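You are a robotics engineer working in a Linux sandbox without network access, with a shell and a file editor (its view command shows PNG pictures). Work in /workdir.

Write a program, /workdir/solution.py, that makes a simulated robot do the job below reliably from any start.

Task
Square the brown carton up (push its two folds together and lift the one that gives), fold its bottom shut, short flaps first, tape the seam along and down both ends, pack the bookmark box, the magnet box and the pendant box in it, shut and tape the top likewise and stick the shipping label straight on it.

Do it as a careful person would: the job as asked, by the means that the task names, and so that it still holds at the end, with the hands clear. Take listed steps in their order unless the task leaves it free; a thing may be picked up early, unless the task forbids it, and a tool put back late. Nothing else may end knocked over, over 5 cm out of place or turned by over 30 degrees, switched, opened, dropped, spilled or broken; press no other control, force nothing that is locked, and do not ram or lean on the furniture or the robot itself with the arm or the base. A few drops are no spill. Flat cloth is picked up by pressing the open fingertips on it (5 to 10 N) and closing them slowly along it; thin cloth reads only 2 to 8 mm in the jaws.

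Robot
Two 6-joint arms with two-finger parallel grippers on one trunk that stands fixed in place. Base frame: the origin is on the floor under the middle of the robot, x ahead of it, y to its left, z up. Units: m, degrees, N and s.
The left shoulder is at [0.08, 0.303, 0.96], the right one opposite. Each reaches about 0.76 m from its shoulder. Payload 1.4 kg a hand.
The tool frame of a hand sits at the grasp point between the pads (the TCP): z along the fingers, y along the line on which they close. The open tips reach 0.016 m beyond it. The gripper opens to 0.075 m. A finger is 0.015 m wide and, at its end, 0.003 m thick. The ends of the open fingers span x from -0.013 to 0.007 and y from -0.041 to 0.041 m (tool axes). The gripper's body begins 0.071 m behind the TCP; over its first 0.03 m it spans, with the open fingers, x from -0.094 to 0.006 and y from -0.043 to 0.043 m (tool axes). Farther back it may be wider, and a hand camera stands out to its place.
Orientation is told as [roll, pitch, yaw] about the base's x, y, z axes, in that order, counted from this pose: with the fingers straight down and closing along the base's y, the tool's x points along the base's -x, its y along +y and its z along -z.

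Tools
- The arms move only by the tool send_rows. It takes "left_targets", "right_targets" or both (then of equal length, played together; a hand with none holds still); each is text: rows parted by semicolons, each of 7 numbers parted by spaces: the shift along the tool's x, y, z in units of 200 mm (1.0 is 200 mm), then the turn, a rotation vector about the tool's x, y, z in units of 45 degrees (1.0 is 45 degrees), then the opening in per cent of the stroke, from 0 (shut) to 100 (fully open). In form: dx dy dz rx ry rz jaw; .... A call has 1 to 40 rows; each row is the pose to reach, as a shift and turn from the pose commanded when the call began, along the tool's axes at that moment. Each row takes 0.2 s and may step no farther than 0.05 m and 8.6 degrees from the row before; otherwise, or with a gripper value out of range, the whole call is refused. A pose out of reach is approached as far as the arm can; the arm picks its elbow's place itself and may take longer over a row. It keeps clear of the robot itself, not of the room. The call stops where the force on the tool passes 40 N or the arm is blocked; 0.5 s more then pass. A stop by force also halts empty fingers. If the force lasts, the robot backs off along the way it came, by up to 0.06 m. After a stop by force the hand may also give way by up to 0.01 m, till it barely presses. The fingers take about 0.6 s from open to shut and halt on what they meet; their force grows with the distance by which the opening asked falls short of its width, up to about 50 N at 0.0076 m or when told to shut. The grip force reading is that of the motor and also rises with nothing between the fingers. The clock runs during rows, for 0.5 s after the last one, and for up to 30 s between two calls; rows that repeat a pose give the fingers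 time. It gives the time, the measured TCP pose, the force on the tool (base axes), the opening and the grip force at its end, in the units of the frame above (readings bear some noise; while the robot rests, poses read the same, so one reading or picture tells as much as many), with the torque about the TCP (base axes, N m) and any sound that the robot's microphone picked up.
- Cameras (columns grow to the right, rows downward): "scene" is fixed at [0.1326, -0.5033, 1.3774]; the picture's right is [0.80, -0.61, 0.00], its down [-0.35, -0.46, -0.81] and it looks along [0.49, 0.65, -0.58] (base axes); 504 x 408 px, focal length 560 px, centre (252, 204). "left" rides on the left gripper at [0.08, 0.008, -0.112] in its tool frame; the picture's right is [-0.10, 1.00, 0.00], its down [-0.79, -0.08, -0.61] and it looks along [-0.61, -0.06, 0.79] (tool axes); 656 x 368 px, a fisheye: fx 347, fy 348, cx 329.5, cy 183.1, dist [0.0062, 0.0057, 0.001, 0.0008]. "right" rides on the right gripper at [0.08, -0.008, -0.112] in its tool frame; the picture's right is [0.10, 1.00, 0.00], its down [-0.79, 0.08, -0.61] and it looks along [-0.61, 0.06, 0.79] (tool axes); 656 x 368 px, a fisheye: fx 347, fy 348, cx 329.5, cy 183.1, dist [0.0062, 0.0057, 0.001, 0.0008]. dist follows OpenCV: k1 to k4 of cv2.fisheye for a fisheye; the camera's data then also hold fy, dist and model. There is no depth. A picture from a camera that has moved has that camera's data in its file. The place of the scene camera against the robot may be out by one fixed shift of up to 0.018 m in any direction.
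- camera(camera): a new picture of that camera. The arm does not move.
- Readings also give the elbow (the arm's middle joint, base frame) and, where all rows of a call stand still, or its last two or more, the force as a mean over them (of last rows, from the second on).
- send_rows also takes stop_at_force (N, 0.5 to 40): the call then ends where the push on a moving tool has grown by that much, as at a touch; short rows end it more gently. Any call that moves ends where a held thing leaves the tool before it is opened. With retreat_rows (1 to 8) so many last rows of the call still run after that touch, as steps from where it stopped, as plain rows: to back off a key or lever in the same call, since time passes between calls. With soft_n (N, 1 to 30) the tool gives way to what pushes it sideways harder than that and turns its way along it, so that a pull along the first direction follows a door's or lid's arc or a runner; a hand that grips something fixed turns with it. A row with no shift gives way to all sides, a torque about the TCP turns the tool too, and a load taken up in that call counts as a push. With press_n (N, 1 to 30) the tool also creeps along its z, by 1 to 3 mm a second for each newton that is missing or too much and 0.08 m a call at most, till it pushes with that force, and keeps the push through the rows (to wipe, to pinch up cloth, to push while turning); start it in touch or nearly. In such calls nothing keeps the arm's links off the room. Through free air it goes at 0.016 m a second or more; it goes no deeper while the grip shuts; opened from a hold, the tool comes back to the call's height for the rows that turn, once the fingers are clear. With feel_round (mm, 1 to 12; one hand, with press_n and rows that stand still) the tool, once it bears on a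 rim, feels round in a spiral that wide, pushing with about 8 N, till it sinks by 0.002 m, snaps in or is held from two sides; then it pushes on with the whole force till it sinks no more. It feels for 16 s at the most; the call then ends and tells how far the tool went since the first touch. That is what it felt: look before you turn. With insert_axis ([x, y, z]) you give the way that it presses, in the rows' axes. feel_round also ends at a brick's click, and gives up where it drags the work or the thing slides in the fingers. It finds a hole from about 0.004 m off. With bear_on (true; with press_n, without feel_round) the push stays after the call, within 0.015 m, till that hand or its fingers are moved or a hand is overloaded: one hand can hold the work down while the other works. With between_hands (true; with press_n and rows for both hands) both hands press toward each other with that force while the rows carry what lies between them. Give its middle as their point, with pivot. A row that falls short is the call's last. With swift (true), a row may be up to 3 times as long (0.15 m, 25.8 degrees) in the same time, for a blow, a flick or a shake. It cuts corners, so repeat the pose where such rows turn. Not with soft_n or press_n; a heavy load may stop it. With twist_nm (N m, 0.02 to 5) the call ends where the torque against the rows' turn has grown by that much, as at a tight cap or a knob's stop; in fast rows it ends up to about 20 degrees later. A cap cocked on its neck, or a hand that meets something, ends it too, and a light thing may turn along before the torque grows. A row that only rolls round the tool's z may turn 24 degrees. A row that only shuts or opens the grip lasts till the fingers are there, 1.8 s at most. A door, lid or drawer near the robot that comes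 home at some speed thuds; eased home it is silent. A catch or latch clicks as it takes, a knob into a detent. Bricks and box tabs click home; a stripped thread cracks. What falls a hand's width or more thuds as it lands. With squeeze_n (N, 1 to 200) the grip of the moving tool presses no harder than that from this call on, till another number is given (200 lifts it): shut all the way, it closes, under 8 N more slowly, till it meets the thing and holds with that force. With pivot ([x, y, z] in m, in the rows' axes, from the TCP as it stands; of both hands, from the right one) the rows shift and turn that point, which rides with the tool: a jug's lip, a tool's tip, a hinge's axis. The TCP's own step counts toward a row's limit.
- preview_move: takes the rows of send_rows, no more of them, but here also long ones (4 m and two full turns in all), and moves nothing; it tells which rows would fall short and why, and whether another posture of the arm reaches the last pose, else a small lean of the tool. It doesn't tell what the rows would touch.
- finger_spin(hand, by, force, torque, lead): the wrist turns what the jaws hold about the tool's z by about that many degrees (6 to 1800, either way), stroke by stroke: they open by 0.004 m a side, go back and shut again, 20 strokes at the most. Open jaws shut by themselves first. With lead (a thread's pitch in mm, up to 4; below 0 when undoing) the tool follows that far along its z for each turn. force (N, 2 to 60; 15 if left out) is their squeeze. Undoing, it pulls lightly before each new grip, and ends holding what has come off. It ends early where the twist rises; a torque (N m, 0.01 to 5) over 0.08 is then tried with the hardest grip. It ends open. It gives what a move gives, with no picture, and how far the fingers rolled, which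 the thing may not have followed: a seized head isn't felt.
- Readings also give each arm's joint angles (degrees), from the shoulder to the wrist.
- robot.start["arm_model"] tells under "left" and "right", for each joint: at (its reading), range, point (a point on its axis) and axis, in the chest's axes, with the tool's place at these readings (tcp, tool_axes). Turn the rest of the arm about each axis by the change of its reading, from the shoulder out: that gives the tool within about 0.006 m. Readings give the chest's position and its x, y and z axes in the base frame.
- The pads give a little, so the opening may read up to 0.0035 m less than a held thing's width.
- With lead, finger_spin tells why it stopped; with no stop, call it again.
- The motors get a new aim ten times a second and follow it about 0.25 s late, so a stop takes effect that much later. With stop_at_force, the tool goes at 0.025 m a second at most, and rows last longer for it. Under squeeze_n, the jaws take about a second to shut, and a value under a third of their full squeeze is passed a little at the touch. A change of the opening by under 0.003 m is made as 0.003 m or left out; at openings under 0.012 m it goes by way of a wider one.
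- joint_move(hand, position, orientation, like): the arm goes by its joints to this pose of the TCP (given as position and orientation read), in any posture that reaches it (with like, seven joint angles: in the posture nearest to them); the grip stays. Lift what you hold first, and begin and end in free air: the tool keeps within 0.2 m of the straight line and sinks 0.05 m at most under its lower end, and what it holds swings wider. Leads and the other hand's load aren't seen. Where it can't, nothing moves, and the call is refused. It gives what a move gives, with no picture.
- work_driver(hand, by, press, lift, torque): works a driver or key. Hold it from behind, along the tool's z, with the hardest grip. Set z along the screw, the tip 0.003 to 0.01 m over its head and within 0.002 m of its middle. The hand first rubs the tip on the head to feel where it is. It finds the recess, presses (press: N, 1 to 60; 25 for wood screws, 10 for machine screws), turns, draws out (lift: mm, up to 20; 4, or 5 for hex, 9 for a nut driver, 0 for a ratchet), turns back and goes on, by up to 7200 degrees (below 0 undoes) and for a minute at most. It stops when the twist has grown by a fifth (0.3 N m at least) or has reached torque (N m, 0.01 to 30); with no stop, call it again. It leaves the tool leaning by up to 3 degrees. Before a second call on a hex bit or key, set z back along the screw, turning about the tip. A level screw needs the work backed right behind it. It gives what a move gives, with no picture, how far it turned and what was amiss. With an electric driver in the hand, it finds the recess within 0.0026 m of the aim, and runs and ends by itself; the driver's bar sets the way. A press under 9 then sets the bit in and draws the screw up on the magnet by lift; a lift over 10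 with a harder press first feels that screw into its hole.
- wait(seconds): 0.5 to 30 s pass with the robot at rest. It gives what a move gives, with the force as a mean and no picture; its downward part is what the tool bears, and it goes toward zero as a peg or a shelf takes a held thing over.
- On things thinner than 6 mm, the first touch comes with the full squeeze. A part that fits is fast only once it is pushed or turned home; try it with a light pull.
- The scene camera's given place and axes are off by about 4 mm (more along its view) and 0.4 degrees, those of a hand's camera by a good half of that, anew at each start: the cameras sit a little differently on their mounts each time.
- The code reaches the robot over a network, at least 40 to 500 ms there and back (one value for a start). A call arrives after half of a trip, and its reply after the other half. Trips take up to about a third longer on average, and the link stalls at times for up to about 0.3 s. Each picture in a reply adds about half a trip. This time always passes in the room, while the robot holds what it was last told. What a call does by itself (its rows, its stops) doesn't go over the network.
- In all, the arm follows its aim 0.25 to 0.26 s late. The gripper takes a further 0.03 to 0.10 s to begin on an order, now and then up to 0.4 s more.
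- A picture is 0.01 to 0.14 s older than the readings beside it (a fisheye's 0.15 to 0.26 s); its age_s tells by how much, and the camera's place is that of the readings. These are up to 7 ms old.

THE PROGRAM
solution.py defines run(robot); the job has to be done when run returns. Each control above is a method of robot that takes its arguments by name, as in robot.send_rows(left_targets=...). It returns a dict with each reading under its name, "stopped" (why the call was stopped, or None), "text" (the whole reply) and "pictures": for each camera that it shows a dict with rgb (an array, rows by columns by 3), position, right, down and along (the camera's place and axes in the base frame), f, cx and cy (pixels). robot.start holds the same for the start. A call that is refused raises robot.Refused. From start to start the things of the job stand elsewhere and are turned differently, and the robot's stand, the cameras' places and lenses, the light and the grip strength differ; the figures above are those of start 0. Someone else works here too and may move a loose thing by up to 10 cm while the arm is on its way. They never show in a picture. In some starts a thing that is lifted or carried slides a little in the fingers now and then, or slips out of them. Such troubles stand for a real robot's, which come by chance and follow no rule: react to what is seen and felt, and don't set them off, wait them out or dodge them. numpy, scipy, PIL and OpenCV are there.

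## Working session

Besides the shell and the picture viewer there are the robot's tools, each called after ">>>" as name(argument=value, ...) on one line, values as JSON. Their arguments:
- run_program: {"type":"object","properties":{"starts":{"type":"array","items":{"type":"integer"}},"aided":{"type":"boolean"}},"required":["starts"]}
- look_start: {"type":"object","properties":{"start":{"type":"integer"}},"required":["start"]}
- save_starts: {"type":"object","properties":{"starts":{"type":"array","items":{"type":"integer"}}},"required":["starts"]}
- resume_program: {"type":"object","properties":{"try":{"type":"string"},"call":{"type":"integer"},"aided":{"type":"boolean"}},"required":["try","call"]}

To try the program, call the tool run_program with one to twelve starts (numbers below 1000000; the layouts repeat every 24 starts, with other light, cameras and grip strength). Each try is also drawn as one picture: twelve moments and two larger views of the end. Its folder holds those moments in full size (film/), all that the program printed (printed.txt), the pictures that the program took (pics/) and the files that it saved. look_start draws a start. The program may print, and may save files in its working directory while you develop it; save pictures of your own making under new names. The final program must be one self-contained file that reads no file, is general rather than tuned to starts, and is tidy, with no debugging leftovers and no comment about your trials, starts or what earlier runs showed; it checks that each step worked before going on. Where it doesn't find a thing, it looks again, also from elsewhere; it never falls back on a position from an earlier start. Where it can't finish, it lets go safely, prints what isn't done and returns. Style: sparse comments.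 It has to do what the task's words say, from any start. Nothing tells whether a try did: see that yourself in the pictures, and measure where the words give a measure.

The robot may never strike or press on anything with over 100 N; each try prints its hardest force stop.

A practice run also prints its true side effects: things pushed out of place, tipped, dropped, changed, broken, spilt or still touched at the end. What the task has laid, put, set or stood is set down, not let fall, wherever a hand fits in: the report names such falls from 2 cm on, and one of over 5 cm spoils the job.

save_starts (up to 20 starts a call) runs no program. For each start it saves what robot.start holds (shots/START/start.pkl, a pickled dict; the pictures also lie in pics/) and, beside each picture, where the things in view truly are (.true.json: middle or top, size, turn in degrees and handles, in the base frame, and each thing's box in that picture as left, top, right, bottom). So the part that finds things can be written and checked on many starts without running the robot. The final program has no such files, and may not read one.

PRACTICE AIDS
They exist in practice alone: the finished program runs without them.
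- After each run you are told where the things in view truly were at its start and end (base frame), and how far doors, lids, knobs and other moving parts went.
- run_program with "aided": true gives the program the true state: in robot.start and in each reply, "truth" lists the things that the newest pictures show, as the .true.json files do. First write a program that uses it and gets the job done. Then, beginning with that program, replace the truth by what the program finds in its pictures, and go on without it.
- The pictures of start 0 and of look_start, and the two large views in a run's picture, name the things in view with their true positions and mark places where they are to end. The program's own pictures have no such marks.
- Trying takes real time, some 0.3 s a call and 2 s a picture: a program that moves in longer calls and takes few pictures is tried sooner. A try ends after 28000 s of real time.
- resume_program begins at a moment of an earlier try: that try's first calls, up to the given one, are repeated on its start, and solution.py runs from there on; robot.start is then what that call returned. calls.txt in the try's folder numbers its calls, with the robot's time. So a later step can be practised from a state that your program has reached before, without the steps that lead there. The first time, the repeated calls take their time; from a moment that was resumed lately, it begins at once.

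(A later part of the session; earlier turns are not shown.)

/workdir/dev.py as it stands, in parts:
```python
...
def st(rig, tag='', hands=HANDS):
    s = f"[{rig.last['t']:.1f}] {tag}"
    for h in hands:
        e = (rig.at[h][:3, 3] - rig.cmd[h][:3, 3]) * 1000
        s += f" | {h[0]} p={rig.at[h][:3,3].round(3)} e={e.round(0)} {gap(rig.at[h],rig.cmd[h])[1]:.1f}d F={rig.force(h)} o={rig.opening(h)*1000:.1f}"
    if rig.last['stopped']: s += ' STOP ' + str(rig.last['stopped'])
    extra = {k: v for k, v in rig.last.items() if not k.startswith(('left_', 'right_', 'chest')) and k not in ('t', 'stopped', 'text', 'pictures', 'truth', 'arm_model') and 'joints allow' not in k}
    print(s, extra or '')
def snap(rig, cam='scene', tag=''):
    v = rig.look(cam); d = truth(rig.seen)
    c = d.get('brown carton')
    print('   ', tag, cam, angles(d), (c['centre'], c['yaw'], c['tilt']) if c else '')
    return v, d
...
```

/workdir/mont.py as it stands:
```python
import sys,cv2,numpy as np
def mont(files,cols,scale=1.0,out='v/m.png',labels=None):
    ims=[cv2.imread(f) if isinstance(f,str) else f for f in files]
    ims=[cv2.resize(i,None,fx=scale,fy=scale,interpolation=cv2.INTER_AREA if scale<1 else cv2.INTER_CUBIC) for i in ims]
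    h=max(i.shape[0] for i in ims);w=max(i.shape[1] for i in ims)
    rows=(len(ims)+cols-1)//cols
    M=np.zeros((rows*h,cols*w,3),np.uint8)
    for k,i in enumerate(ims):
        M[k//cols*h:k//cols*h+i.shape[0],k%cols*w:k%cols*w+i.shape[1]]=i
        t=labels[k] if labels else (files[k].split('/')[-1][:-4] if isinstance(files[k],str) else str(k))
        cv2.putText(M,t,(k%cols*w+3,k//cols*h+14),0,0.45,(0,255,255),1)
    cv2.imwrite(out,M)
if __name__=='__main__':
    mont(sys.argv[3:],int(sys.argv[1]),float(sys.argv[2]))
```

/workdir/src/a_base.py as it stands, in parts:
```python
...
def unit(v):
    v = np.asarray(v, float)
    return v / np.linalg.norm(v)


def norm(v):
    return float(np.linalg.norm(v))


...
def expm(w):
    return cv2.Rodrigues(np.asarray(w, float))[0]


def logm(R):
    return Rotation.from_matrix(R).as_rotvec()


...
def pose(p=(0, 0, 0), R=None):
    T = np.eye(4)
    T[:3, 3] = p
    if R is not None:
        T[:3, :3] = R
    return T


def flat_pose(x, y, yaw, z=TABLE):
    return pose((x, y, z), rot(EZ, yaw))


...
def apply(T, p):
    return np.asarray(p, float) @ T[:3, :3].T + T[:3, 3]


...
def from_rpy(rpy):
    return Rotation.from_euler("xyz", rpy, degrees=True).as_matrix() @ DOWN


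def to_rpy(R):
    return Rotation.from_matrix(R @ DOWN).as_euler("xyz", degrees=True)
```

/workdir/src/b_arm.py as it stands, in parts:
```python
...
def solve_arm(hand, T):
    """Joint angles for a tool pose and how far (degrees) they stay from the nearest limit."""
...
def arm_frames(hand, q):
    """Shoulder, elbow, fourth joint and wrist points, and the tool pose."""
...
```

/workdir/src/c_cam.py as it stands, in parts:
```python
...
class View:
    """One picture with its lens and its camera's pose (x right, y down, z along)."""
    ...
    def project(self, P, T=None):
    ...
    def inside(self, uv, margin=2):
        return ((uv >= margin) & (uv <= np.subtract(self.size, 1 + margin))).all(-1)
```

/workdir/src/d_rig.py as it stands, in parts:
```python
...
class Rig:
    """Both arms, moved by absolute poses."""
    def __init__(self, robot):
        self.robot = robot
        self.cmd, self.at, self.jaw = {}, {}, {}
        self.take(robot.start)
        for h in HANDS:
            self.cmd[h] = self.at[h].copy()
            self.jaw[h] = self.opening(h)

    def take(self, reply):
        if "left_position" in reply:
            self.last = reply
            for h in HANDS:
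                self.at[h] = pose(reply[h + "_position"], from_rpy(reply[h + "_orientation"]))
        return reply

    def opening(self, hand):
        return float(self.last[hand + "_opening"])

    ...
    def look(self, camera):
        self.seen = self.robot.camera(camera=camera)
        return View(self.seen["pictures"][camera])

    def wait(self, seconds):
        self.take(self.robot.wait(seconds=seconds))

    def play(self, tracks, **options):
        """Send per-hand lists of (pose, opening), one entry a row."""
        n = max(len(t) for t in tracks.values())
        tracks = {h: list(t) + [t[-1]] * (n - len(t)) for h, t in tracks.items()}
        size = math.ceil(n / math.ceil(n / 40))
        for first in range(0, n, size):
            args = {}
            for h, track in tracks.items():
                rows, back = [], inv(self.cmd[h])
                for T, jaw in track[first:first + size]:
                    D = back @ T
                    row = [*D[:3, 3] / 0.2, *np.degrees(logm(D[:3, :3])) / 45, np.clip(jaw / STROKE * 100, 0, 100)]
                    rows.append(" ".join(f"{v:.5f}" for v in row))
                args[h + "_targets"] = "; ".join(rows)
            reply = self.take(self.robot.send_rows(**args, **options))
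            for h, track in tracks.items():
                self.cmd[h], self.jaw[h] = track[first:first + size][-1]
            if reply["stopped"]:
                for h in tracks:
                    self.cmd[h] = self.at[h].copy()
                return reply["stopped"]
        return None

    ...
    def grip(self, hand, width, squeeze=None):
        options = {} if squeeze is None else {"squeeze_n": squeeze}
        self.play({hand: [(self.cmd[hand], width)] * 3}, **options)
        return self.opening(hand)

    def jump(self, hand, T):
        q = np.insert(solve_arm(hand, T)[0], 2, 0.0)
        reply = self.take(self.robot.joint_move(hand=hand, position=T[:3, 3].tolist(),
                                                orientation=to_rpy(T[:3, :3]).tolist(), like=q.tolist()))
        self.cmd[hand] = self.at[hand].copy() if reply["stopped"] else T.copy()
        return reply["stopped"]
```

>>> run_program(starts=[1,11], aided=true)

```text
start 1: the program ran to its end; ended at 116 s after 134 calls; force stops 0; side effects: none; picture: runs/004_start1/film.png
truly, at the start (base frame, m): brown carton middle [0.359, -0.075, 0.742], turned -83.0 degrees; bookmark box middle [0.398, 0.344, 0.751], turned 74.0 degrees; brown carton inside top [0.315, -0.081, 0.818], turned -83.0 degrees; magnet box middle [0.403, 0.149, 0.755], turned -177.0 degrees; pendant box middle [0.579, -0.071, 0.757], turned 59.0 degrees; shipping label middle [0.54, 0.128, 0.815], turned -110.0 degrees; brown carton left bottom flap middle [0.27, -0.051, 0.748], turned to 0.0 degrees (shut 90.0, open 0.0); brown carton left wall middle [0.354, -0.04, 0.748], turned to 2.0 degrees (shut 90.0, open 0.0); brown carton front bottom flap middle [0.271, -0.087, 0.742],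 turned to 0.0 degrees (shut 90.0, open 0.0); brown carton back wall middle [0.378, -0.224, 0.751], turned to 178.0 degrees (shut 90.0, open 0.0); brown carton back bottom flap middle [0.29, -0.235, 0.751], turned to 0.0 degrees (shut 90.0, open 0.0); brown carton left top flap middle [0.439, -0.03, 0.748], turned to 0.0 degrees (shut 90.0, open 0.0); brown carton front top flap middle [0.447, -0.064, 0.742], turned to 0.0 degrees (shut 90.0, open 0.0); brown carton right bottom flap middle [0.298, -0.27, 0.744], turned to -0.0 degrees (shut 90.0, open 0.0); brown carton right wall middle [0.383, -0.259, 0.744], turned to 2.0 degrees (shut 90.0, open 0.0); brown carton back top flap middle [0.466, -0.212, 0.751], turned to 0.0 degrees (shut 90.0, open 0.0)
truly, at the end (base frame, m): brown carton middle [0.359, -0.075, 0.742], turned -83.0 degrees; bookmark box middle [0.398, 0.344, 0.751], turned 74.0 degrees; brown carton inside top [0.315, -0.081, 0.818], turned -83.0 degrees; magnet box middle [0.403, 0.149, 0.755], turned -177.0 degrees; pendant box middle [0.579, -0.071, 0.757], turned 59.0 degrees; shipping label middle [0.54, 0.128, 0.815], turned -110.0 degrees; brown carton back wall middle [0.378, -0.224, 0.751], turned to 178.0 degrees (shut 90.0, open 0.0); brown carton back bottom flap middle [0.29, -0.235, 0.751], turned to 0.0 degrees (shut 90.0, open 0.0); brown carton right wall middle [0.383, -0.259, 0.744], turned to 2.0 degrees (shut 90.0, open 0.0); brown carton right bottom flap middle [0.298, -0.27, 0.744], turned to -0.0 degrees (shut 90.0, open 0.0); brown carton back top flap middle [0.466, -0.212, 0.751], turned to 0.0 degrees (shut 90.0, open 0.0); brown carton front bottom flap middle [0.271, -0.087, 0.742], turned to 0.0 degrees (shut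 90.0, open 0.0); brown carton right top flap middle [0.467, -0.248, 0.744], turned to -0.0 degrees (shut 90.0, open 0.0); brown carton left wall middle [0.354, -0.04, 0.748], turned to 2.0 degrees (shut 90.0, open 0.0); brown carton left bottom flap middle [0.27, -0.051, 0.748], turned to 0.0 degrees (shut 90.0, open 0.0); brown carton front top flap middle [0.447, -0.064, 0.742], turned to 0.0 degrees (shut 90.0, open 0.0)
truly, parts that move: brown carton left bottom flap turns from 90 (shut) to 0 (open) degrees: 0 at the start, 0 to 0 on the way, 0 at the end; brown carton left wall turns from 90 (shut) to 0 (open) degrees: 2 at the start, 2 to 2 on the way, 2 at the end; brown carton front bottom flap turns from 90 (shut) to 0 (open) degrees: 0 at the start, 0 to 0 on the way, 0 at the end; brown carton back wall turns from 90 (shut) to 0 (open) degrees: 178 at the start, 178 to 178 on the way, 178 at the end; brown carton back bottom flap turns from 90 (shut) to 0 (open) degrees: 0 at the start, 0 to 0 on the way, 0 at the end; brown carton left top flap turns from 90 (shut) to 0 (open) degrees: 0 at the start, 0 to 0 on the way, 0 at the end; brown carton front top flap turns from 90 (shut) to 0 (open) degrees: 0 at the start, 0 to 0 on the way, 0 at the end; brown carton right bottom flap turns from 90 (shut) to 0 (open) degrees: -0 at the start, -0 to -0 on the way, -0 at the end
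0.8] o=75.0 
[42.2] 15 | l p=[0.226 0.004 0.982] e=[ 0.  1. -1.] 0.4d F=[ 1.  -2.3  1.3] o=75.0 
[44.7] 16 | l p=[0.306 0.088 1.056] e=[1. 1. 0.] 0.4d F=[0.5 0.  0.3] o=75.0 
[47.1] 17 | l p=[ 0.253 -0.097  0.973] e=[-0. -0.  1.] 0.4d F=[-1.9  3.6 -1.7] o=75.0 
[49.8] 18 | l p=[0.237 0.048 1.047] e=[-2.  0. -1.] 0.6d F=[ 0.8 -1.4  1.4] o=75.0 
[52.4] 19 | l p=[ 0.29  -0.126  0.962] e=[ 1. -0.  1.] 0.4d F=[-1.   2.9 -1.3] o=75.0 
[55.1] 20 | l p=[0.263 0.039 1.003] e=[-1.  0. -1.] 0.7d F=[ 0.3 -0.8  1.2] o=75.0 
[57.4] 21 | l p=[0.258 0.079 0.908] e=[1. 1. 0.] 0.3d F=[ 0.7 -0.1 -0.6] o=75.0 
[62.1] 0 | r p=[ 0.275 -0.137  0.889] e=[-1.  0.  0.] 0.3d F=[ 0.  -0.2  0. ] o=75.0 
[65.0] 1 | r p=[ 0.341 -0.206  0.889] e=[ 0. -1. -0.] 0.3d F=[-0.1 -0.2 -0.6] o=75.0 
[67.3] 2 | r p=[ 0.312 -0.169  0.912] e=[-0.  1. -0.] 0.6d F=[ 0.4  1.4 -0.9] o=75.0 
[69.9] 3 | r p=[ 0.394 -0.223  0.926] e=[-0. -0. -1.] 0.4d F=[ 0.   0.  -0.2] o=75.0 
[72.4] 4 | r p=[ 0.36  -0.232  0.954] e=[ 0. -1. -0.] 0.5d F=[-1.7  0.3 -0.8] o=75.0 
[74.9] 5 | r p=[ 0.295 -0.361  0.98 ] e=[ 1. -1. -0.] 0.5d F=[ 0.8 -0.6 -0.1] o=75.0 
[77.6] 6 | r p=[ 0.275 -0.182  0.908] e=[-1.  0.  0.] 0.5d F=[ 0.1 -0.3  1.2] o=75.0 
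[79.9] 7 | r p=[ 0.261 -0.171  0.956] e=[ 0.  1. -1.] 0.5d F=[-0.5 -0.1 -0.9] o=75.0 
[82.5] 8 | r p=[ 0.273 -0.238  1.037] e=[ 1. -1. -1.] 0.4d F=[-0.9 -0.1 -1.2] o=75.0 
[84.9] 9 | r p=[ 0.273 -0.152  0.949] e=[-0. -0.  1.] 0.6d F=[-0.1 -0.2  1.5] o=75.0 
[87.5] 10 | r p=[ 0.229 -0.146  1.009] e=[0. 1. 1.] 0.5d F=[0.6 1.1 1.1] o=75.0 
[90.2] 11 | r p=[ 0.266 -0.18   0.995] e=[ 0. -1. -0.] 0.3d F=[-1.5 -0.4 -1.3] o=75.0 
[92.8] 12 | r p=[ 0.371 -0.275  0.884] e=[-1. -1.  0.] 0.3d F=[-1.3 -0.1  0. ] o=75.0 
[95.7] 13 | r p=[ 0.311 -0.256  0.905] e=[ 0. -1. -1.] 0.4d F=[ 0.8 -0.3  0.1] o=75.0 
[98.2] 14 | r p=[ 0.348 -0.14   0.984] e=[ 0.  1. -0.] 0.4d F=[-1.2 -0.8 -0.7] o=75.0 
[100.7] 15 | r p=[ 0.313 -0.227  0.949] e=[-0. -0.  0.] 0.5d F=[ 1.2  0.3 -0.3] o=75.0 
[103.0] 16 | r p=[ 0.299 -0.268  0.933] e=[ 0. -1.  0.] 0.4d F=[-1.5  0.4 -0.1] o=75.0 
[105.3] 17 | r p=[ 0.266 -0.309  0.937] e=[ 0. -0. -1.] 0.4d F=[-1.1  0.5  0.3] o=75.0 
[108.0] 18 | r p=[ 0.277 -0.111  0.968] e=[-1.  1. -0.] 0.8d F=[-0.7 -1.1 -0.3] o=75.0 
[110.4] 19 | r p=[ 0.307 -0.075  0.944] e=[-0.  1. -0.] 0.5d F=[-0.7 -1.1 -0.3] o=75.0 
[112.8] 20 | r p=[ 0.35  -0.155  0.886] e=[-0. -1. -0.] 0.5d F=[1.3 0.3 0.7] o=75.0 
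[115.5] 21 | r p=[ 0.348 -0.185  0.95 ] e=[-1. -0. -1.] 0.3d F=[ 0.2  0.5 -1.1] o=75.0

start 11: the program ran to its end; ended at 120 s after 134 calls; force stops 0; side effects: none; picture: runs/004_start11/film.png
truly, at the start (base frame, m): brown carton middle [0.435, -0.055, 0.742], turned -90.0 degrees; bookmark box middle [0.45, 0.175, 0.751], turned -93.0 degrees; brown carton inside top [0.39, -0.055, 0.818], turned -90.0 degrees; magnet box middle [0.344, 0.24, 0.755], turned 9.0 degrees; pendant box middle [0.613, -0.103, 0.757], turned 92.0 degrees; shipping label middle [0.585, 0.16, 0.815], turned -90.0 degrees; brown carton back bottom flap middle [0.346, -0.205, 0.751], turned to 0.0 degrees (shut 90.0, open 0.0); brown carton front bottom flap middle [0.346, -0.055, 0.742], turned to 0.0 degrees (shut 90.0, open 0.0); brown carton right bottom flap middle [0.35, -0.24, 0.744], turned to -0.0 degrees (shut 90.0, open 0.0); brown carton left bottom flap middle [0.35, -0.02, 0.748], turned to 0.0 degrees (shut 90.0, open 0.0); brown carton back wall middle [0.435, -0.205, 0.751], turned to 178.0 degrees (shut 90.0, open 0.0); brown carton right wall middle [0.435, -0.24, 0.744], turned to 2.0 degrees (shut 90.0, open 0.0); brown carton left wall middle [0.435, -0.02, 0.748], turned to 2.0 degrees (shut 90.0, open 0.0); brown carton back top flap middle [0.524, -0.205, 0.751], turned to 0.0 degrees (shut 90.0, open 0.0); label feeder middle [0.611, 0.16, 0.777], turned -90.0 degrees; brown carton front top flap middle [0.524, -0.055, 0.742], turned to 0.0 degrees (shut 90.0, open 0.0)
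truly, at the end (base frame, m): brown carton middle [0.435, -0.055, 0.742], turned -90.0 degrees; bookmark box middle [0.45, 0.175, 0.751], turned -93.0 degrees; brown carton inside top [0.39, -0.055, 0.818], turned -90.0 degrees; magnet box middle [0.344, 0.24, 0.755], turned 9.0 degrees; pendant box middle [0.613, -0.103, 0.757], turned 92.0 degrees; shipping label middle [0.585, 0.16, 0.815], turned -90.0 degrees; brown carton back bottom flap middle [0.346, -0.205, 0.751], turned to 0.0 degrees (shut 90.0, open 0.0); brown carton right bottom flap middle [0.35, -0.24, 0.744], turned to -0.0 degrees (shut 90.0, open 0.0); brown carton back wall middle [0.435, -0.205, 0.751], turned to 178.0 degrees (shut 90.0, open 0.0); brown carton right wall middle [0.435, -0.24, 0.744], turned to 2.0 degrees (shut 90.0, open 0.0); brown carton front bottom flap middle [0.346, -0.055, 0.742], turned to 0.0 degrees (shut 90.0, open 0.0); brown carton left bottom flap middle [0.35, -0.02, 0.748], turned to 0.0 degrees (shut 90.0, open 0.0); brown carton left wall middle [0.435, -0.02, 0.748], turned to 2.0 degrees (shut 90.0, open 0.0); brown carton back top flap middle [0.524, -0.205, 0.751], turned to 0.0 degrees (shut 90.0, open 0.0); brown carton right top flap middle [0.52, -0.24, 0.744], turned to -0.0 degrees (shut 90.0, open 0.0); brown carton front top flap middle [0.524, -0.055, 0.742], turned to 0.0 degrees (shut 90.0, open 0.0)
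truly, parts that move: brown carton back bottom flap turns from 90 (shut) to 0 (open) degrees: 0 at the start, 0 to 0 on the way, 0 at the end; brown carton front bottom flap turns from 90 (shut) to 0 (open) degrees: 0 at the start, 0 to 0 on the way, 0 at the end; brown carton right bottom flap turns from 90 (shut) to 0 (open) degrees: -0 at the start, -0 to -0 on the way, -0 at the end; brown carton left bottom flap turns from 90 (shut) to 0 (open) degrees: 0 at the start, 0 to 0 on the way, 0 at the end; brown carton back wall turns from 90 (shut) to 0 (open) degrees: 178 at the start, 178 to 178 on the way, 178 at the end; brown carton right wall turns from 90 (shut) to 0 (open) degrees: 2 at the start, 2 to 2 on the way, 2 at the end; brown carton left wall turns from 90 (shut) to 0 (open) degrees: 2 at the start, 2 to 2 on the way, 2 at the end; brown carton back top flap turns from 90 (shut) to 0 (open) degrees: 0 at the start, 0 to 0 on the way, 0 at the end
ops so far': 1}
[75.3] 4 | r p=[ 0.405 -0.251  0.923] e=[ 1. -0. -1.] 0.2d F=[ 1.9  0.1 -0.4] o=75.0 {'the left forearm leant on something, up to 4 N': '', 'stops so far': 1}
[78.0] 5 | r p=[ 0.26  -0.211  1.067] e=[ 1. -1. -1.] 0.6d F=[1.7 0.6 0.4] o=75.0 {'stops so far': 1}
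[81.1] 6 | r p=[ 0.357 -0.375  0.956] e=[-0.  0.  0.] 0.3d F=[ 1.6 -0.5  0. ] o=75.0 {'the left forearm leant on something, up to 5 N': '', 'stops so far': 1}
[84.0] 7 | r p=[ 0.342 -0.118  0.888] e=[-0.  0.  0.] 0.4d F=[-0.1  0.1  1.7] o=75.0 {'the left forearm leant on something, up to 5 N': '', 'stops so far': 1}
[86.8] 8 | r p=[ 0.408 -0.186  0.889] e=[ 0. -0. -0.] 0.4d F=[-0.9 -0.4 -0.3] o=75.0 {'stops so far': 1}
[89.2] 9 | r p=[ 0.378 -0.151  0.911] e=[-1.  0. -1.] 0.8d F=[ 0.6  2.2 -0.8] o=75.0 {'the left forearm leant on something, up to 4 N': '', 'stops so far': 1}
[91.7] 10 | r p=[ 0.269 -0.191  1.017] e=[1. 0. 0.] 0.5d F=[0. 1. 0.] o=75.0 {'the left forearm leant on something, up to 4 N': '', 'stops so far': 1}
[94.3] 11 | r p=[ 0.46  -0.203  0.926] e=[-1. -0. -0.] 0.2d F=[-1.9  0.3 -0.9] o=75.0 {'the left forearm leant on something, up to 4 N': '', 'stops so far': 1}
[97.4] 12 | r p=[ 0.263 -0.19   0.982] e=[1. 1. 1.] 0.6d F=[ 1.3 -0.2  0. ] o=75.0 {'stops so far': 1}
[100.0] 13 | r p=[ 0.426 -0.211  0.954] e=[0. 0. 0.] 0.2d F=[-1.7 -0.9 -0.5] o=75.0 {'stops so far': 1}
[102.6] 14 | r p=[ 0.362 -0.341  0.98 ] e=[ 0. -1. -0.] 0.5d F=[ 1.2 -1.   0. ] o=75.0 {'the left forearm leant on something, up to 4 N': '', 'stops so far': 1}
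[105.2] 15 | r p=[ 0.343 -0.162  0.908] e=[-0.  1.  1.] 0.2d F=[-1.  -0.1  0.1] o=75.0 {'the left forearm leant on something, up to 5 N': '', 'stops so far': 1}
[107.6] 16 | r p=[ 0.328 -0.151  0.956] e=[ 0.  1. -1.] 0.3d F=[ 0.8  0.2 -0.4] o=75.0 {'stops so far': 1}
[110.1] 17 | r p=[ 0.34  -0.218  1.037] e=[ 0. -1. -1.] 0.2d F=[-0.1 -0.1 -0.7] o=75.0 {'stops so far': 1}
[112.5] 18 | r p=[ 0.34  -0.132  0.949] e=[-1. -0.  1.] 0.2d F=[-0.3 -0.1  0.4] o=75.0 {'the left forearm leant on something, up to 5 N': '', 'stops so far': 1}
[115.2] 19 | r p=[ 0.294 -0.129  1.008] e=[-1. -1. -0.] 0.4d F=[1.3 0.6 1.1] o=75.0 {'stops so far': 1}
[117.8] 20 | r p=[ 0.334 -0.16   0.995] e=[ 1. -0.  0.] 0.3d F=[-0.9 -0.5 -1.6] o=75.0 {'the left forearm leant on something, up to 5 N': '', 'stops so far': 1}
[120.2] 21 | r p=[ 0.329 -0.171  1.051] e=[-0.  1. -1.] 0.7d F=[-1.3 -0.9 -0.7] o=75.0 {'the left forearm leant on something, up to 4 N': '', 'stops so far': 1}
```

```bash
cd /workdir && grep -n "STOP\|leant" runs/004_start11/printed.txt | head -3 | cut -c1-400; cat > t1.py <<'EOF'
from dev import *
from mont import mont
C,log=pickle.load(open('runs/004_start1/calib.pkl','rb'))
ims=[]
def outline():
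    z=0.0125
    return [((-0.11,-0.125,0.007),(0.038,-0.125,z)),((0.043,-0.126,z),(0.26,-0.126,z)),((0.26,-0.126,z),(0.26,0.126,z)),((0.26,0.126,z),(0.043,0.126,z)),((0.038,0.125,z),(-0.11,0.125,.007)),((-0.11,0.125,.007),(-0.11,-0.125,.007))]
for h,p,T,q,cmd in log[::4]:
    v=View(p); im=v.rgb[...,::-1].copy()
    for a,b in outline():
        uv=v.project(apply(C,np.linspace(a,b,20)))
        cv2.polylines(im,[(uv*16).astype(np.int32)],False,(0,255,0),1,cv2.LINE_AA,4)
    ims.append(im)
mont(ims,3,1.0)
EOF
python3 t1.py
```

```text
23:[63.9] 0 | r p=[ 0.403 -0.087  0.884] e=[0. 1. 0.] 0.4d F=[-2.9 -1.2  0.7] o=75.0 {'the left forearm leant on something, up to 4 N': '', 'stops so far': 1}
24:[66.8] 1 | r p=[ 0.252 -0.31   0.998] e=[-2. -1. -0.] 0.4d F=[0.2 0.  1.1] o=75.0 {'the left forearm leant on something, up to 4 N': '', 'stops so far': 1}
25:[69.9] 2 | r p=[ 0.35  -0.203  1.045] e=[ 0. -0. -0.] 0.5d F=[-1.5  0.6 -0.5] o=75.0 {'the left forearm leant on something, up to 5 N': '', 'stops so far': 1}
```

View /workdir/v/m.png

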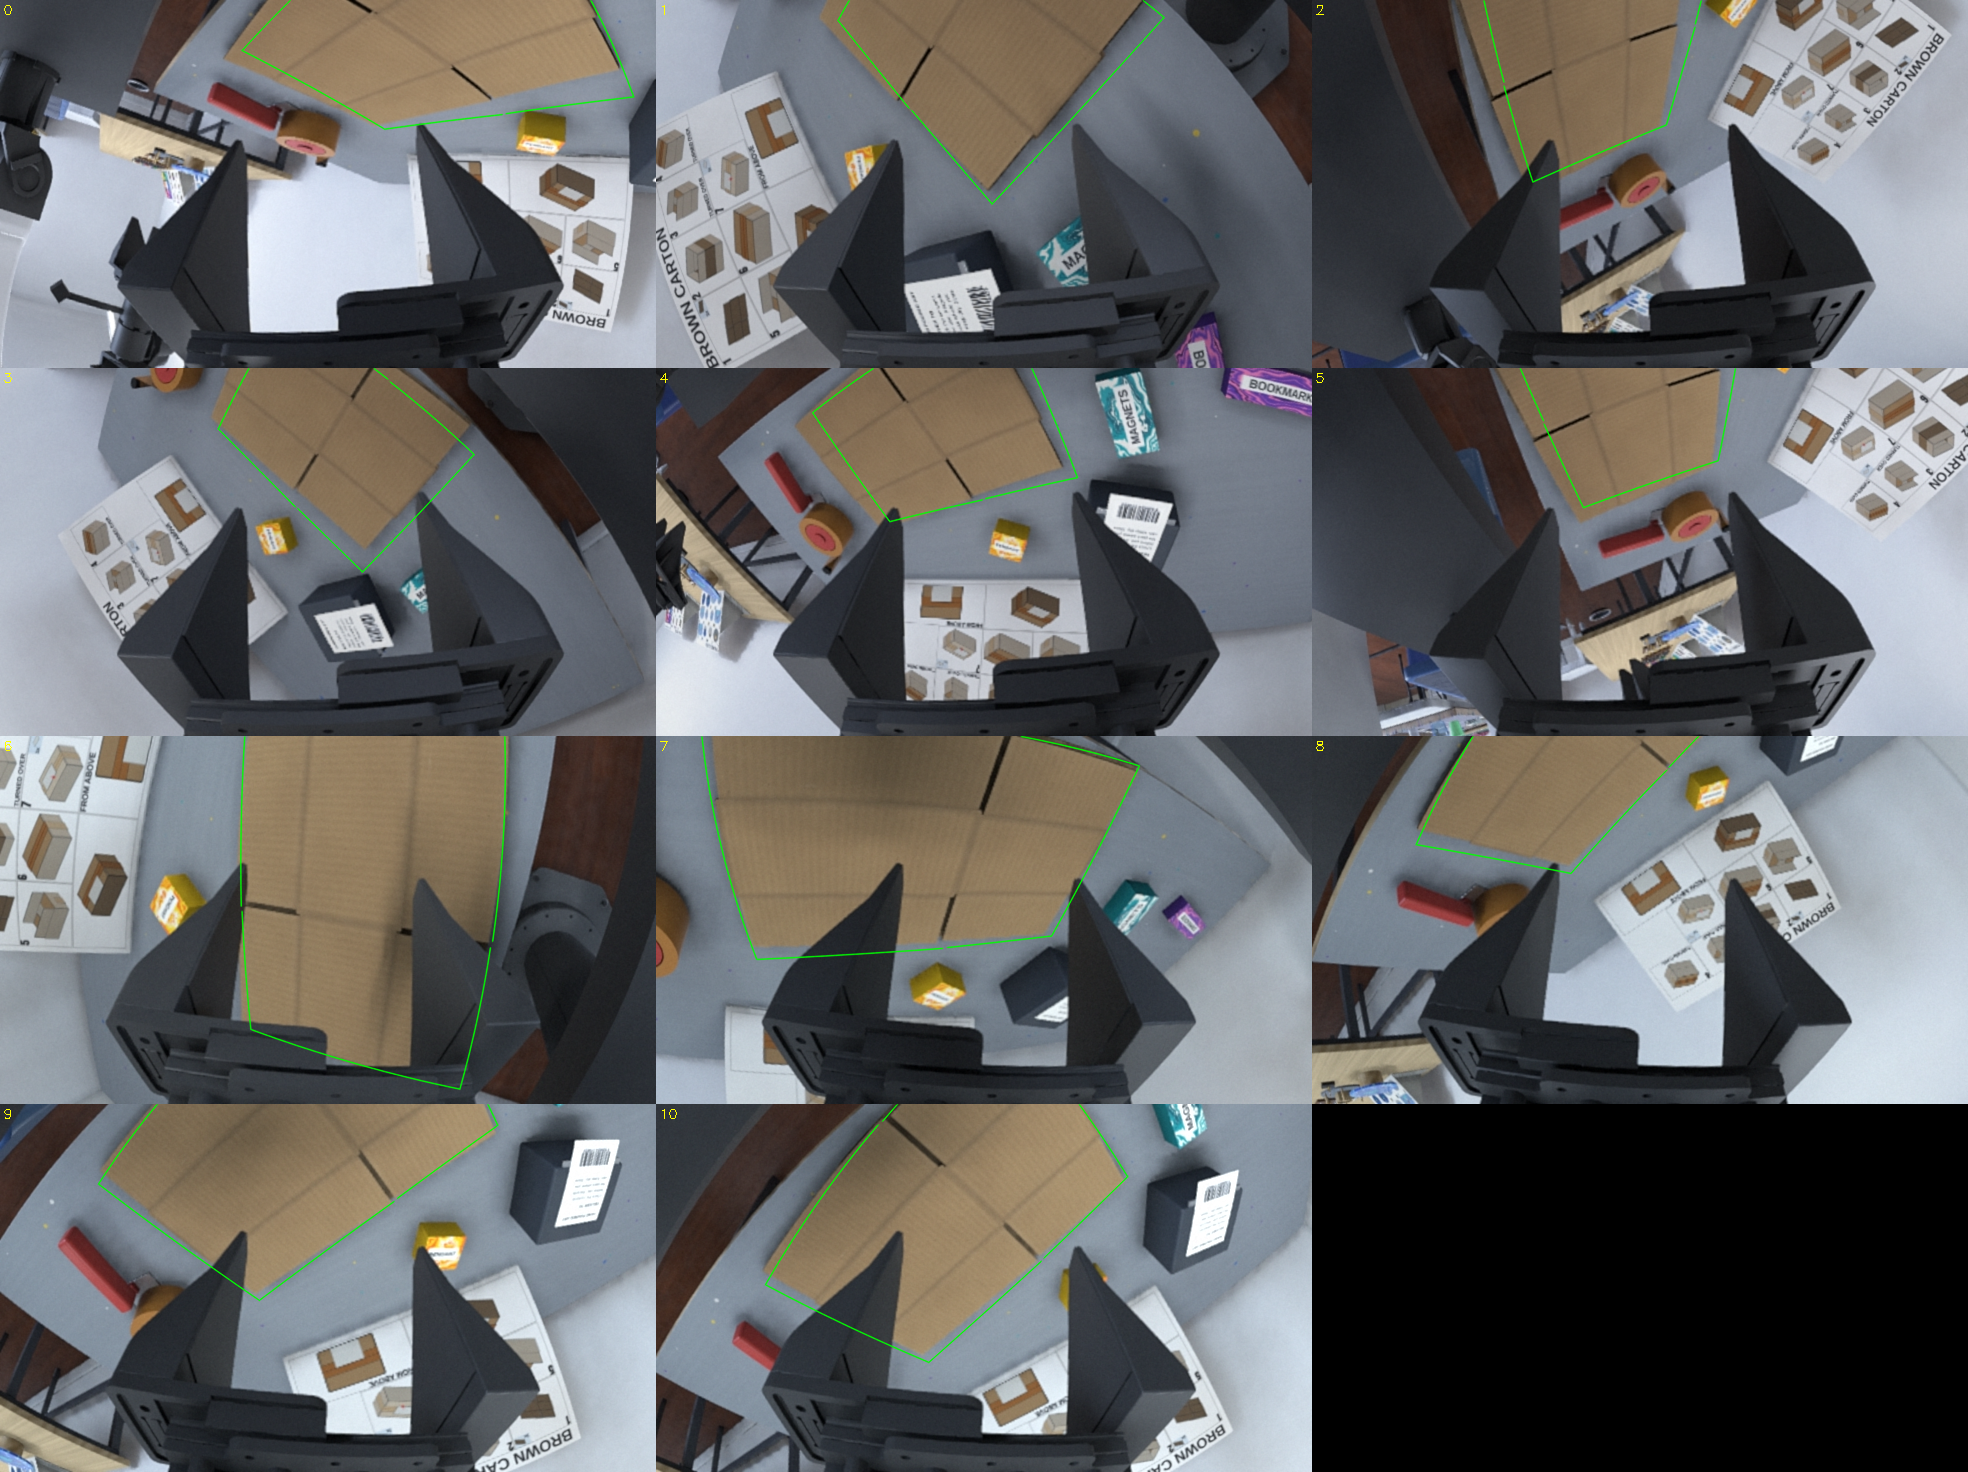

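```bash
cd /workdir && cat > t2.py <<'EOF'
from dev import *
from mont import mont
from scipy.ndimage import map_coordinates
def segs():
    # (a,b,outward, kind)
    zA,zM=0.0068,0.0122
    S=[]
    for s in (-1,1):
        S+= [((-0.105,s*0.1238,zA),(0.035,s*0.1238,zM),(0,s,0),'e'),((0.047,s*0.126,zM),(0.255,s*0.126,zM),(0,s,0),'e')]
        S+= [((0.04,s*0.056,zM),(0.04,s*0.12,zM),(1,0,0),'r')]
    S+=[((0.26,-0.045,zM),(0.26,0.045,zM),(1,0,0),'e'),((-0.11,-0.045,zA),(-0.11,0.045,zA),(-1,0,0),'e')]
    for s in (-1,1):
        S+=[((0.258,s*0.056,zM),(0.258,s*0.12,zM),(1,0,0),'e'),((-0.106,s*0.056,zA),(-0.106,s*0.12,zA),(-1,0,0),'e')]
    return S
P=[];N=[];K=[];ID=[]
for i,(a,b,n,k) in enumerate(segs()):
    m=int(norm(np.subtract(a,b))/0.006)
    P+=list(np.linspace(a,b,m));N+=[n]*m;K+=[k=='r']*m;ID+=[i]*m
P=np.array(P);N=np.array(N,float);K=np.array(K);ID=np.array(ID)
out={}
for run in ('004_start1','004_start11'):
  C,log=pickle.load(open(f'runs/{run}/calib.pkl','rb'))
  res=[];ims=[]
  masks={}
  for h in HANDS:
    st_=np.array([p['rgb'].astype(float).max(2) for hh,p,*_ in log if hh==h])
    masks[h]=cv2.dilate((np.percentile(st_,90,axis=0)<110).astype(np.uint8),np.ones((9,9),np.uint8))
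  for h,p,T,q,cmd in log:
    v=View(p); f=v.rgb.astype(np.float32); F=cv2.GaussianBlur(f[...,0]-f[...,2],(0,0),0.8)
    W=apply(C,P);WN=N@C[:3,:3].T
    Tc=v.T.copy()
    for rad in (28,20,10,4,3):
        uv=v.project(W,Tc); t=v.project(W+0.001*np.cross(EZ,WN),Tc)-uv; n=np.c_[t[:,1],-t[:,0]]; n/=np.linalg.norm(n,axis=1)[:,None]
        n*=np.sign(((v.project(W+0.001*WN,Tc)-uv)*n).sum(1))[:,None]
        s=np.arange(-rad,rad+.01,0.25); pts=uv[:,None]+s[None,:,None]*n[:,None]
        sm=lambda d:map_coordinates(F,[(pts+d*n[:,None])[...,1],(pts+d*n[:,None])[...,0]],order=1,mode='nearest')
        g=np.where(K[:,None],(sm(-3)+sm(3))/2-sm(0)-np.abs(sm(3)-sm(-3))/2,sm(-1)-sm(1))
        g[map_coordinates(masks[h],[pts[...,1],pts[...,0]],order=0,mode='constant',cval=1)>0]=0
        j=g.argmax(1); ok=(g.max(1)>12)&(j>0)&(j<len(s)-1)&v.inside(uv)
        tgt=pts[np.arange(len(j)),j]
        def mk(x): return v.T@pose(x[:3]*0.001,expm(np.radians(x[3:])))
        def r(x): return np.r_[((v.project(W[ok],mk(x))-tgt[ok])*n[ok]).sum(1),x[:3]/30,x[3:]/10]
        x=least_squares(r,np.zeros(6) if rad==28 else x,loss='cauchy',f_scale=max(0.7,rad/6)).x
        Tc=mk(x)
    e=r(x)[:-6]
    Tt=Tc@inv(v.T)@T
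    print(h,q,ok.sum(),'rms %.2f'%np.median(abs(e)),'dp',((Tt[:3,3]-T[:3,3])*1000).round(1),'dR tool',np.degrees(logm(T[:3,:3].T@Tt[:3,:3])).round(1)) if run[-2:]=='t1' and len(res)%3==0 else 0
    res.append((h,p,T,q,W[ok],tgt[ok],n[ok],ID[ok],e))
  out[run]=res
pickle.dump(out,open('calib_fit.pkl','wb'))
for i in range(ID.max()+1):
    print(i,np.median(np.concatenate([r[8][r[7]==i] for res in out.values() for r in res])).round(2),end='; ')
EOF
python3 t2.py
```

```text
left [ 55.2  -0.7 131.6   3.4  79.8  21.5] 142 rms 0.25 dp [11.2 -0.3 -5. ] dR tool [-3.1  0.1  3.9]
left [ 47.8   6.3 112.4  39.5  70.1  80.5] 152 rms 0.25 dp [ 14.    5.9 -10. ] dR tool [-2.2 -2.8  3.5]
left [24.1  3.4 86.  70.3 67.5  5.4] 131 rms 0.25 dp [10.2  0.1 -5.9] dR tool [-3.1  0.7  3.6]
left [ 52.1   1.  103.4  43.   88.3 -14.1] 133 rms 0.23 dp [ 8.9 -0.9 -0.9] dR tool [-2.6  1.4  3.9]
left [40.9 -8.2 95.8 64.8 71.4 91.6] 133 rms 0.27 dp [ 13.4   6.3 -10.3] dR tool [-1.4 -2.9  3.3]
left [ 66.3   5.8  98.4  57.5  94.1 -28.6] 139 rms 0.23 dp [10.3 -2.3 -0.2] dR tool [-2.2  1.9  4.4]
left [ 63.8 -14.3 107.6  51.2 102.5 -16.3] 132 rms 0.23 dp [12.9  1.4  0.6] dR tool [-2.2  0.9  4.1]
left [ 46.7  -5.6 127.7  33.7  80.9 -25.9] 160 rms 0.25 dp [10.2 -1.8 -0.1] dR tool [-2.5  2.2  4. ]
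right [ 52.1  11.  119.7  49.6 126.2 -35.1] 68 rms 0.25 dp [ 0.7  3.8 -0.2] dR tool [ 0.1 -0.1 -2.5]
right [-23.   -8.7 112.1  76.3  63.2 -99. ] 136 rms 0.25 dp [-0.5  3.5  1.8] dR tool [ 0.6 -0.6 -2.4]
right [  4.4 -19.1 108.6  72.   66.4 -31.4] 103 rms 0.25 dp [ 4.4 -0.3 -3.7] dR tool [-0.4 -0.6 -2.8]
right [ 29.8 -15.8 114.6  61.9  86.5 -11.7] 120 rms 0.25 dp [ 5.4 -0.3 -1.3] dR tool [-0.2 -0.3 -2.9]
right [22.2  7.8 95.4 67.1 89.5 59.7] 113 rms 0.24 dp [2.8 1.6 2.9] dR tool [ 1.1  0.2 -2.4]
right [-21.7  14.8 109.2  79.6  61.9 -16.7] 157 rms 0.46 dp [ 2.8 -3.6 -1.8] dR tool [-0.6 -1.1 -2.7]
right [ 24.5  13.4 110.1  51.6 100.1  69.8] 103 rms 0.24 dp [-0.6 -2.3  2.2] dR tool [ 0.3 -0.2 -2.6]
0 -0.21; 1 0.01; 2 -0.01; 3 0.25; 4 -0.05; 5 -0.25; 6 -0.23; 7 0.22; 8 0.24; 9 -0.48; 10 0.25; 11 -0.07; 
```

```bash
cd /workdir && cat > t3.py <<'EOF'
from dev import *
out=pickle.load(open('calib_fit.pkl','rb'))
def gravity(h,q):
    s=MIRROR[h]; sh,el,fo,wr,T=arm_frames(h,q)
    ay=rot(EZ,s*q[0])@EY; R=rot(EZ,s*q[0])@rot(EY,q[1]+q[2]+q[3]-180)
    a5=-s*R@EX; a6=s*T[:3,2]
    m=[(1.4,(sh+el)/2),(1.0,(el+fo)/2+0),(0.45,fo),(0.4,wr),(0.7,apply(T,(-0.035,0,-0.09)))]
    tq=lambda o,a,k:sum(np.dot(np.cross(p-o,(0,0,-9.81*w)),a) for w,p in m[k:])
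    return np.array([0,tq(sh,ay,0),tq(el,ay,1),tq(fo,ay,3),tq(wr,a5,4),tq(wr,a6,4)])
for run,res in out.items():
  for h in HANDS:
    R=[r for r in res if r[0]==h and np.median(abs(r[8]))<0.4]
    V=[View(r[1]) for r in R]; Q=[solve_arm(h,r[2])[0] for r in R]; G=[gravity(h,q) for q in Q]
    for name,use in (('off+mount',[1,0,1,0,0]),('+grav',[1,1,1,0,0]),('+grav+sign',[1,1,1,1,0]),('+tcp',[1,1,1,1,1])):
        def tool(x,q,g):
            return arm_frames(h,q+x[:6]+use[1]*x[6:12]*g+use[3]*x[18:24]*np.tanh(g/0.05))[-1]@pose(use[4]*x[24:27]*.001)
        def f(x):
            e=[]
            for r,v,q,g in zip(R,V,Q,G):
                Tc=tool(x,q,g)@inv(r[2])@v.T@pose(x[12:15]*0.001,expm(np.radians(x[15:18])))
                e.append(((v.project(r[4],Tc)-r[5])*r[6]).sum(1)[abs(r[8])<1.5]*0.3)
            return np.r_[np.concatenate(e),x[:6]/5,x[6:12]/3,x[12:15]/3,x[15:18]/0.3,x[18:24]/1,x[24:27]/5]
        s=least_squares(f,np.zeros(27),loss='soft_l1',f_scale=0.3); x=s.x
        print(run,h,len(R),name,'rms px %.2f'%np.sqrt(np.mean((s.fun[:-27]/0.3)**2)),'off',x[:6].round(2),'grav',x[6:12].round(2),'mount',x[12:18].round(1),'sgn',x[18:24].round(2))
        if name=='+grav+sign':break
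EOF
python3 t3.py
```

```text
004_start1 left 21 off+mount rms px 1.56 off [ 0.63  0.87 -0.91  0.97  3.4  -3.09] grav [-0. -0. -0. -0. -0.  0.] mount [ 0.4  1.9  4.8 -0.3 -0.  -0. ] sgn [0. 0. 0. 0. 0. 0.]
004_start1 left 21 +grav rms px 1.23 off [ 0.76  1.12 -1.16  1.02  3.5  -3.17] grav [ 0.    0.   -0.07  0.94 -0.58  2.28] mount [ 0.5  0.3  5.7 -0.5  0.   0. ] sgn [0. 0. 0. 0. 0. 0.]
004_start1 left 21 +grav+sign rms px 1.22 off [ 0.76  0.99 -1.05  1.26  3.5  -3.15] grav [-0.    0.01 -0.07  1.01 -1.11  0.06] mount [ 0.5  0.2  6.  -0.5  0.   0. ] sgn [ 0.    0.03 -0.03 -0.29  0.1   0.21]
004_start1 right 19 off+mount rms px 0.97 off [-0.17  1.03 -1.18  0.68 -0.16 -2.63] grav [ 0. -0.  0.  0. -0.  0.] mount [ 1.2  1.6 -1.9 -0.3 -0.2 -0.3] sgn [0. 0. 0. 0. 0. 0.]
004_start1 right 19 +grav rms px 0.85 off [-0.2   0.38 -1.4   0.44 -0.17 -2.69] grav [-0.    0.03  0.13  0.32  0.11  0.06] mount [ 1.3  0.8 -1.  -0.3 -0.2 -0.3] sgn [0. 0. 0. 0. 0. 0.]
004_start1 right 19 +grav+sign rms px 0.82 off [-0.27  0.29 -0.86  0.45 -0.22 -2.77] grav [-0.    0.02  0.04  0.16  0.09 -0.02] mount [ 1.3  0.8 -0.7 -0.3 -0.1 -0.3] sgn [-0.    0.01 -0.03  0.11  0.02 -0.06]
004_start11 left 22 off+mount rms px 1.44 off [-0.47  1.22 -1.01  1.63  0.27 -3.08] grav [ 0. -0.  0.  0. -0.  0.] mount [-5.3 -0.8  1.3 -0.2  0.   0.1] sgn [0. 0. 0. 0. 0. 0.]
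004_start11 left 22 +grav rms px 1.25 off [-0.46  1.26 -1.28  1.65  0.24 -3.27] grav [-0.   -0.01 -0.02  0.82  0.05  4.15] mount [-4.  -2.1  3.2 -0.3 -0.   0. ] sgn [0. 0. 0. 0. 0. 0.]
004_start11 left 22 +grav+sign rms px 1.21 off [-0.46  1.07 -0.72  1.54  0.24 -3.27] grav [-0.   -0.01 -0.09  0.9  -0.98 -0.06] mount [-4.  -2.3  3.7 -0.3  0.   0. ] sgn [ 0.    0.03 -0.03  0.04  0.21  0.29]
004_start11 right 20 off+mount rms px 1.50 off [ 0.25  0.8  -1.01  1.92  2.28  1.18] grav [-0. -0.  0. -0. -0.  0.] mount [-3.8  0.1  4.   0.5  0.1  0.5] sgn [0. 0. 0. 0. 0. 0.]
004_start11 right 20 +grav rms px 1.13 off [ 0.14  1.55 -2.43  1.47  2.29  1.45] grav [ 0.   -0.05  0.28  0.22 -1.11 -3.73] mount [-0.9  0.5  2.4  0.3  0.   0.1] sgn [0. 0. 0. 0. 0. 0.]
004_start11 right 20 +grav+sign rms px 1.03 off [ 0.07  1.19 -2.54  1.32  2.26  1.49] grav [-0.   -0.03  0.36 -0.14 -0.97 -0.1 ] mount [ 0.7  0.4  2.8  0.3 -0.1 -0.1] sgn [ 0.    0.04 -0.05  0.2  -0.05 -0.19]
```

```bash
cd /workdir && python3 - <<'EOF'
s=open('src/d_rig.py').read()
s=s.replace('''        self.cmd, self.at, self.jaw = {}, {}, {}
''','''        self.cmd, self.at, self.jaw = {}, {}, {}
        self.offset = {h: np.zeros(6) for h in HANDS}
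        self.mount = {c: np.eye(4) for c in HANDS + ("scene",)}
''')
s=s.replace('''    def take(self, reply):''','''    def corrected(self, hand, T, sign=1.0):
        """The true pose for a read one, or (sign -1) the pose to ask for."""
        q = solve_arm(hand, T)[0]
        return arm_frames(hand, q + sign * self.offset[hand])[-1] @ inv(arm_frames(hand, q)[-1]) @ T

    def set_offsets(self, hand, offset):
        asked = self.corrected(hand, self.cmd[hand], -1)
        self.offset[hand] = np.array(offset, float)
        self.cmd[hand] = self.corrected(hand, asked)
        self.take(self.last)

    def take(self, reply):''')
s=s.replace('''                self.at[h] = pose(reply[h + "_position"], from_rpy(reply[h + "_orientation"]))''','''                self.read[h] = pose(reply[h + "_position"], from_rpy(reply[h + "_orientation"]))
                self.at[h] = self.corrected(h, self.read[h])''')
s=s.replace("self.cmd, self.at, self.jaw = {}, {}, {}","self.cmd, self.at, self.read, self.jaw = {}, {}, {}, {}")
s=s.replace('''        return View(self.seen["pictures"][camera])''','''        view = View(self.seen["pictures"][camera])
        view.name, view.given = camera, view.T.copy()
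        if camera in HANDS:
            view.read, view.tool, view.jaw = self.read[camera], self.at[camera], self.opening(camera)
            view.T = view.tool @ inv(view.read) @ view.T
        view.T = view.T @ self.mount[camera]
        return view''')
s=s.replace("rows, back = [], inv(self.cmd[h])","rows, back = [], inv(self.corrected(h, self.cmd[h], -1))")
s=s.replace("D = back @ T","D = back @ self.corrected(h, T, -1)")
s=s.replace('''        q = np.insert(solve_arm(hand, T)[0], 2, 0.0)
        reply = self.take(self.robot.joint_move(hand=hand, position=T[:3, 3].tolist(),
                                                orientation=to_rpy(T[:3, :3]).tolist(), like=q.tolist()))''','''        ask = self.corrected(hand, T, -1)
        q = np.insert(solve_arm(hand, ask)[0], 2, 0.0)
        reply = self.take(self.robot.joint_move(hand=hand, position=ask[:3, 3].tolist(),
                                                orientation=to_rpy(ask[:3, :3]).tolist(), like=q.tolist()))''')
open('src/d_rig.py','w').write(s)
EOF
cat >> dev.py <<'EOF'
CAL={1:{'left':[0.63,0.87,-0.91,0.97,3.4,-3.09],'right':[-0.17,1.03,-1.18,0.68,-0.16,-2.63]},
     11:{'left':[-0.47,1.22,-1.01,1.63,0.27,-3.08],'right':[0.25,0.8,-1.01,1.92,2.28,1.18]}}
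def devrig(robot,n):
    rig=Rig(robot)
    for h in HANDS: rig.set_offsets(h,CAL[n][h])
    sys.stdout=open('log.txt','w',buffering=1)
    return rig
def camaim(h,cam,target,down,tiltup=12):
    # tool pose whose camera is at cam and sees target a bit above the picture's middle
    z=unit(np.subtract(target,cam)); R=aim(z,-np.asarray(down,float))@rot(EY,37.7-tiltup)
    return pose(np.asarray(cam)-R@vec(0.08,0,-0.112),R)
def keep(v,name):
    pickle.dump(v.__dict__,open(name+'.pkl','wb')); cv2.imwrite(name+'.png',v.rgb[...,::-1])
def load(f):
    v=View.__new__(View); v.__dict__=pickle.load(open(f,'rb')); return v
EOF
cat > solution.py <<'EOF'
import sys; sys.path.insert(0,'/workdir')
from dev import *
def run(robot):
    rig=devrig(robot,1)
    def go(h,T,name):
        print(name,T[:3,3],solve_arm(h,T))
        try: rig.jump(h,T)
        except robot.Refused as e: print('refused'); return
        rig.wait(.5); st(rig,name,[h]); keep(snap(rig,h)[0],name)
    G=flat_pose(0.442,-0.443,-9)
    rol=apply(G,(0.135,-0.02,0.05))
    go('right',camaim('right',rol+(-0.03,0,0.2),rol,(1,0,0)),'g1')
    go('right',camaim('right',rol+(-0.06,0.02,0.165),rol,(1,0,0)),'g2')
    go('right',camaim('right',rol+(-0.06,0.12,0.13),rol,(0.5,-1,0),20),'g3')
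    go('right',camaim('right',rol+(-0.06,-0.12,0.13),rol,(0.5,1,0),20),'g4')
    m=apply(G,(0,0,0.04))
    go('right',camaim('right',m+(0,0,0.3),m,(0.2,1,0),18),'g5')
    go('right',camaim('right',(0.45,-0.19,1.03),(0.785,-0.173,0.85),(0,0,1),18),'leaf')
    rig.jump('right',pose((0.33,-0.12,0.95),from_rpy([0,0,0])))
    go('left',camaim('left',(0.33,0.17,1.03),(0.36,-0.12,1.03),(0,0,1),17),'hand1')
    rig.jump('right',pose((0.33,-0.12,0.95),from_rpy([0,0,90])))
    keep(rig.look('left'),'hand2'); st(rig)
    rig.grip('right',0); keep(rig.look('left'),'hand3'); keep(rig.look('right'),'closed');st(rig)
    rig.grip('right',0.0375); keep(rig.look('right'),'half');st(rig)
EOF
```

```text
(no output)
```

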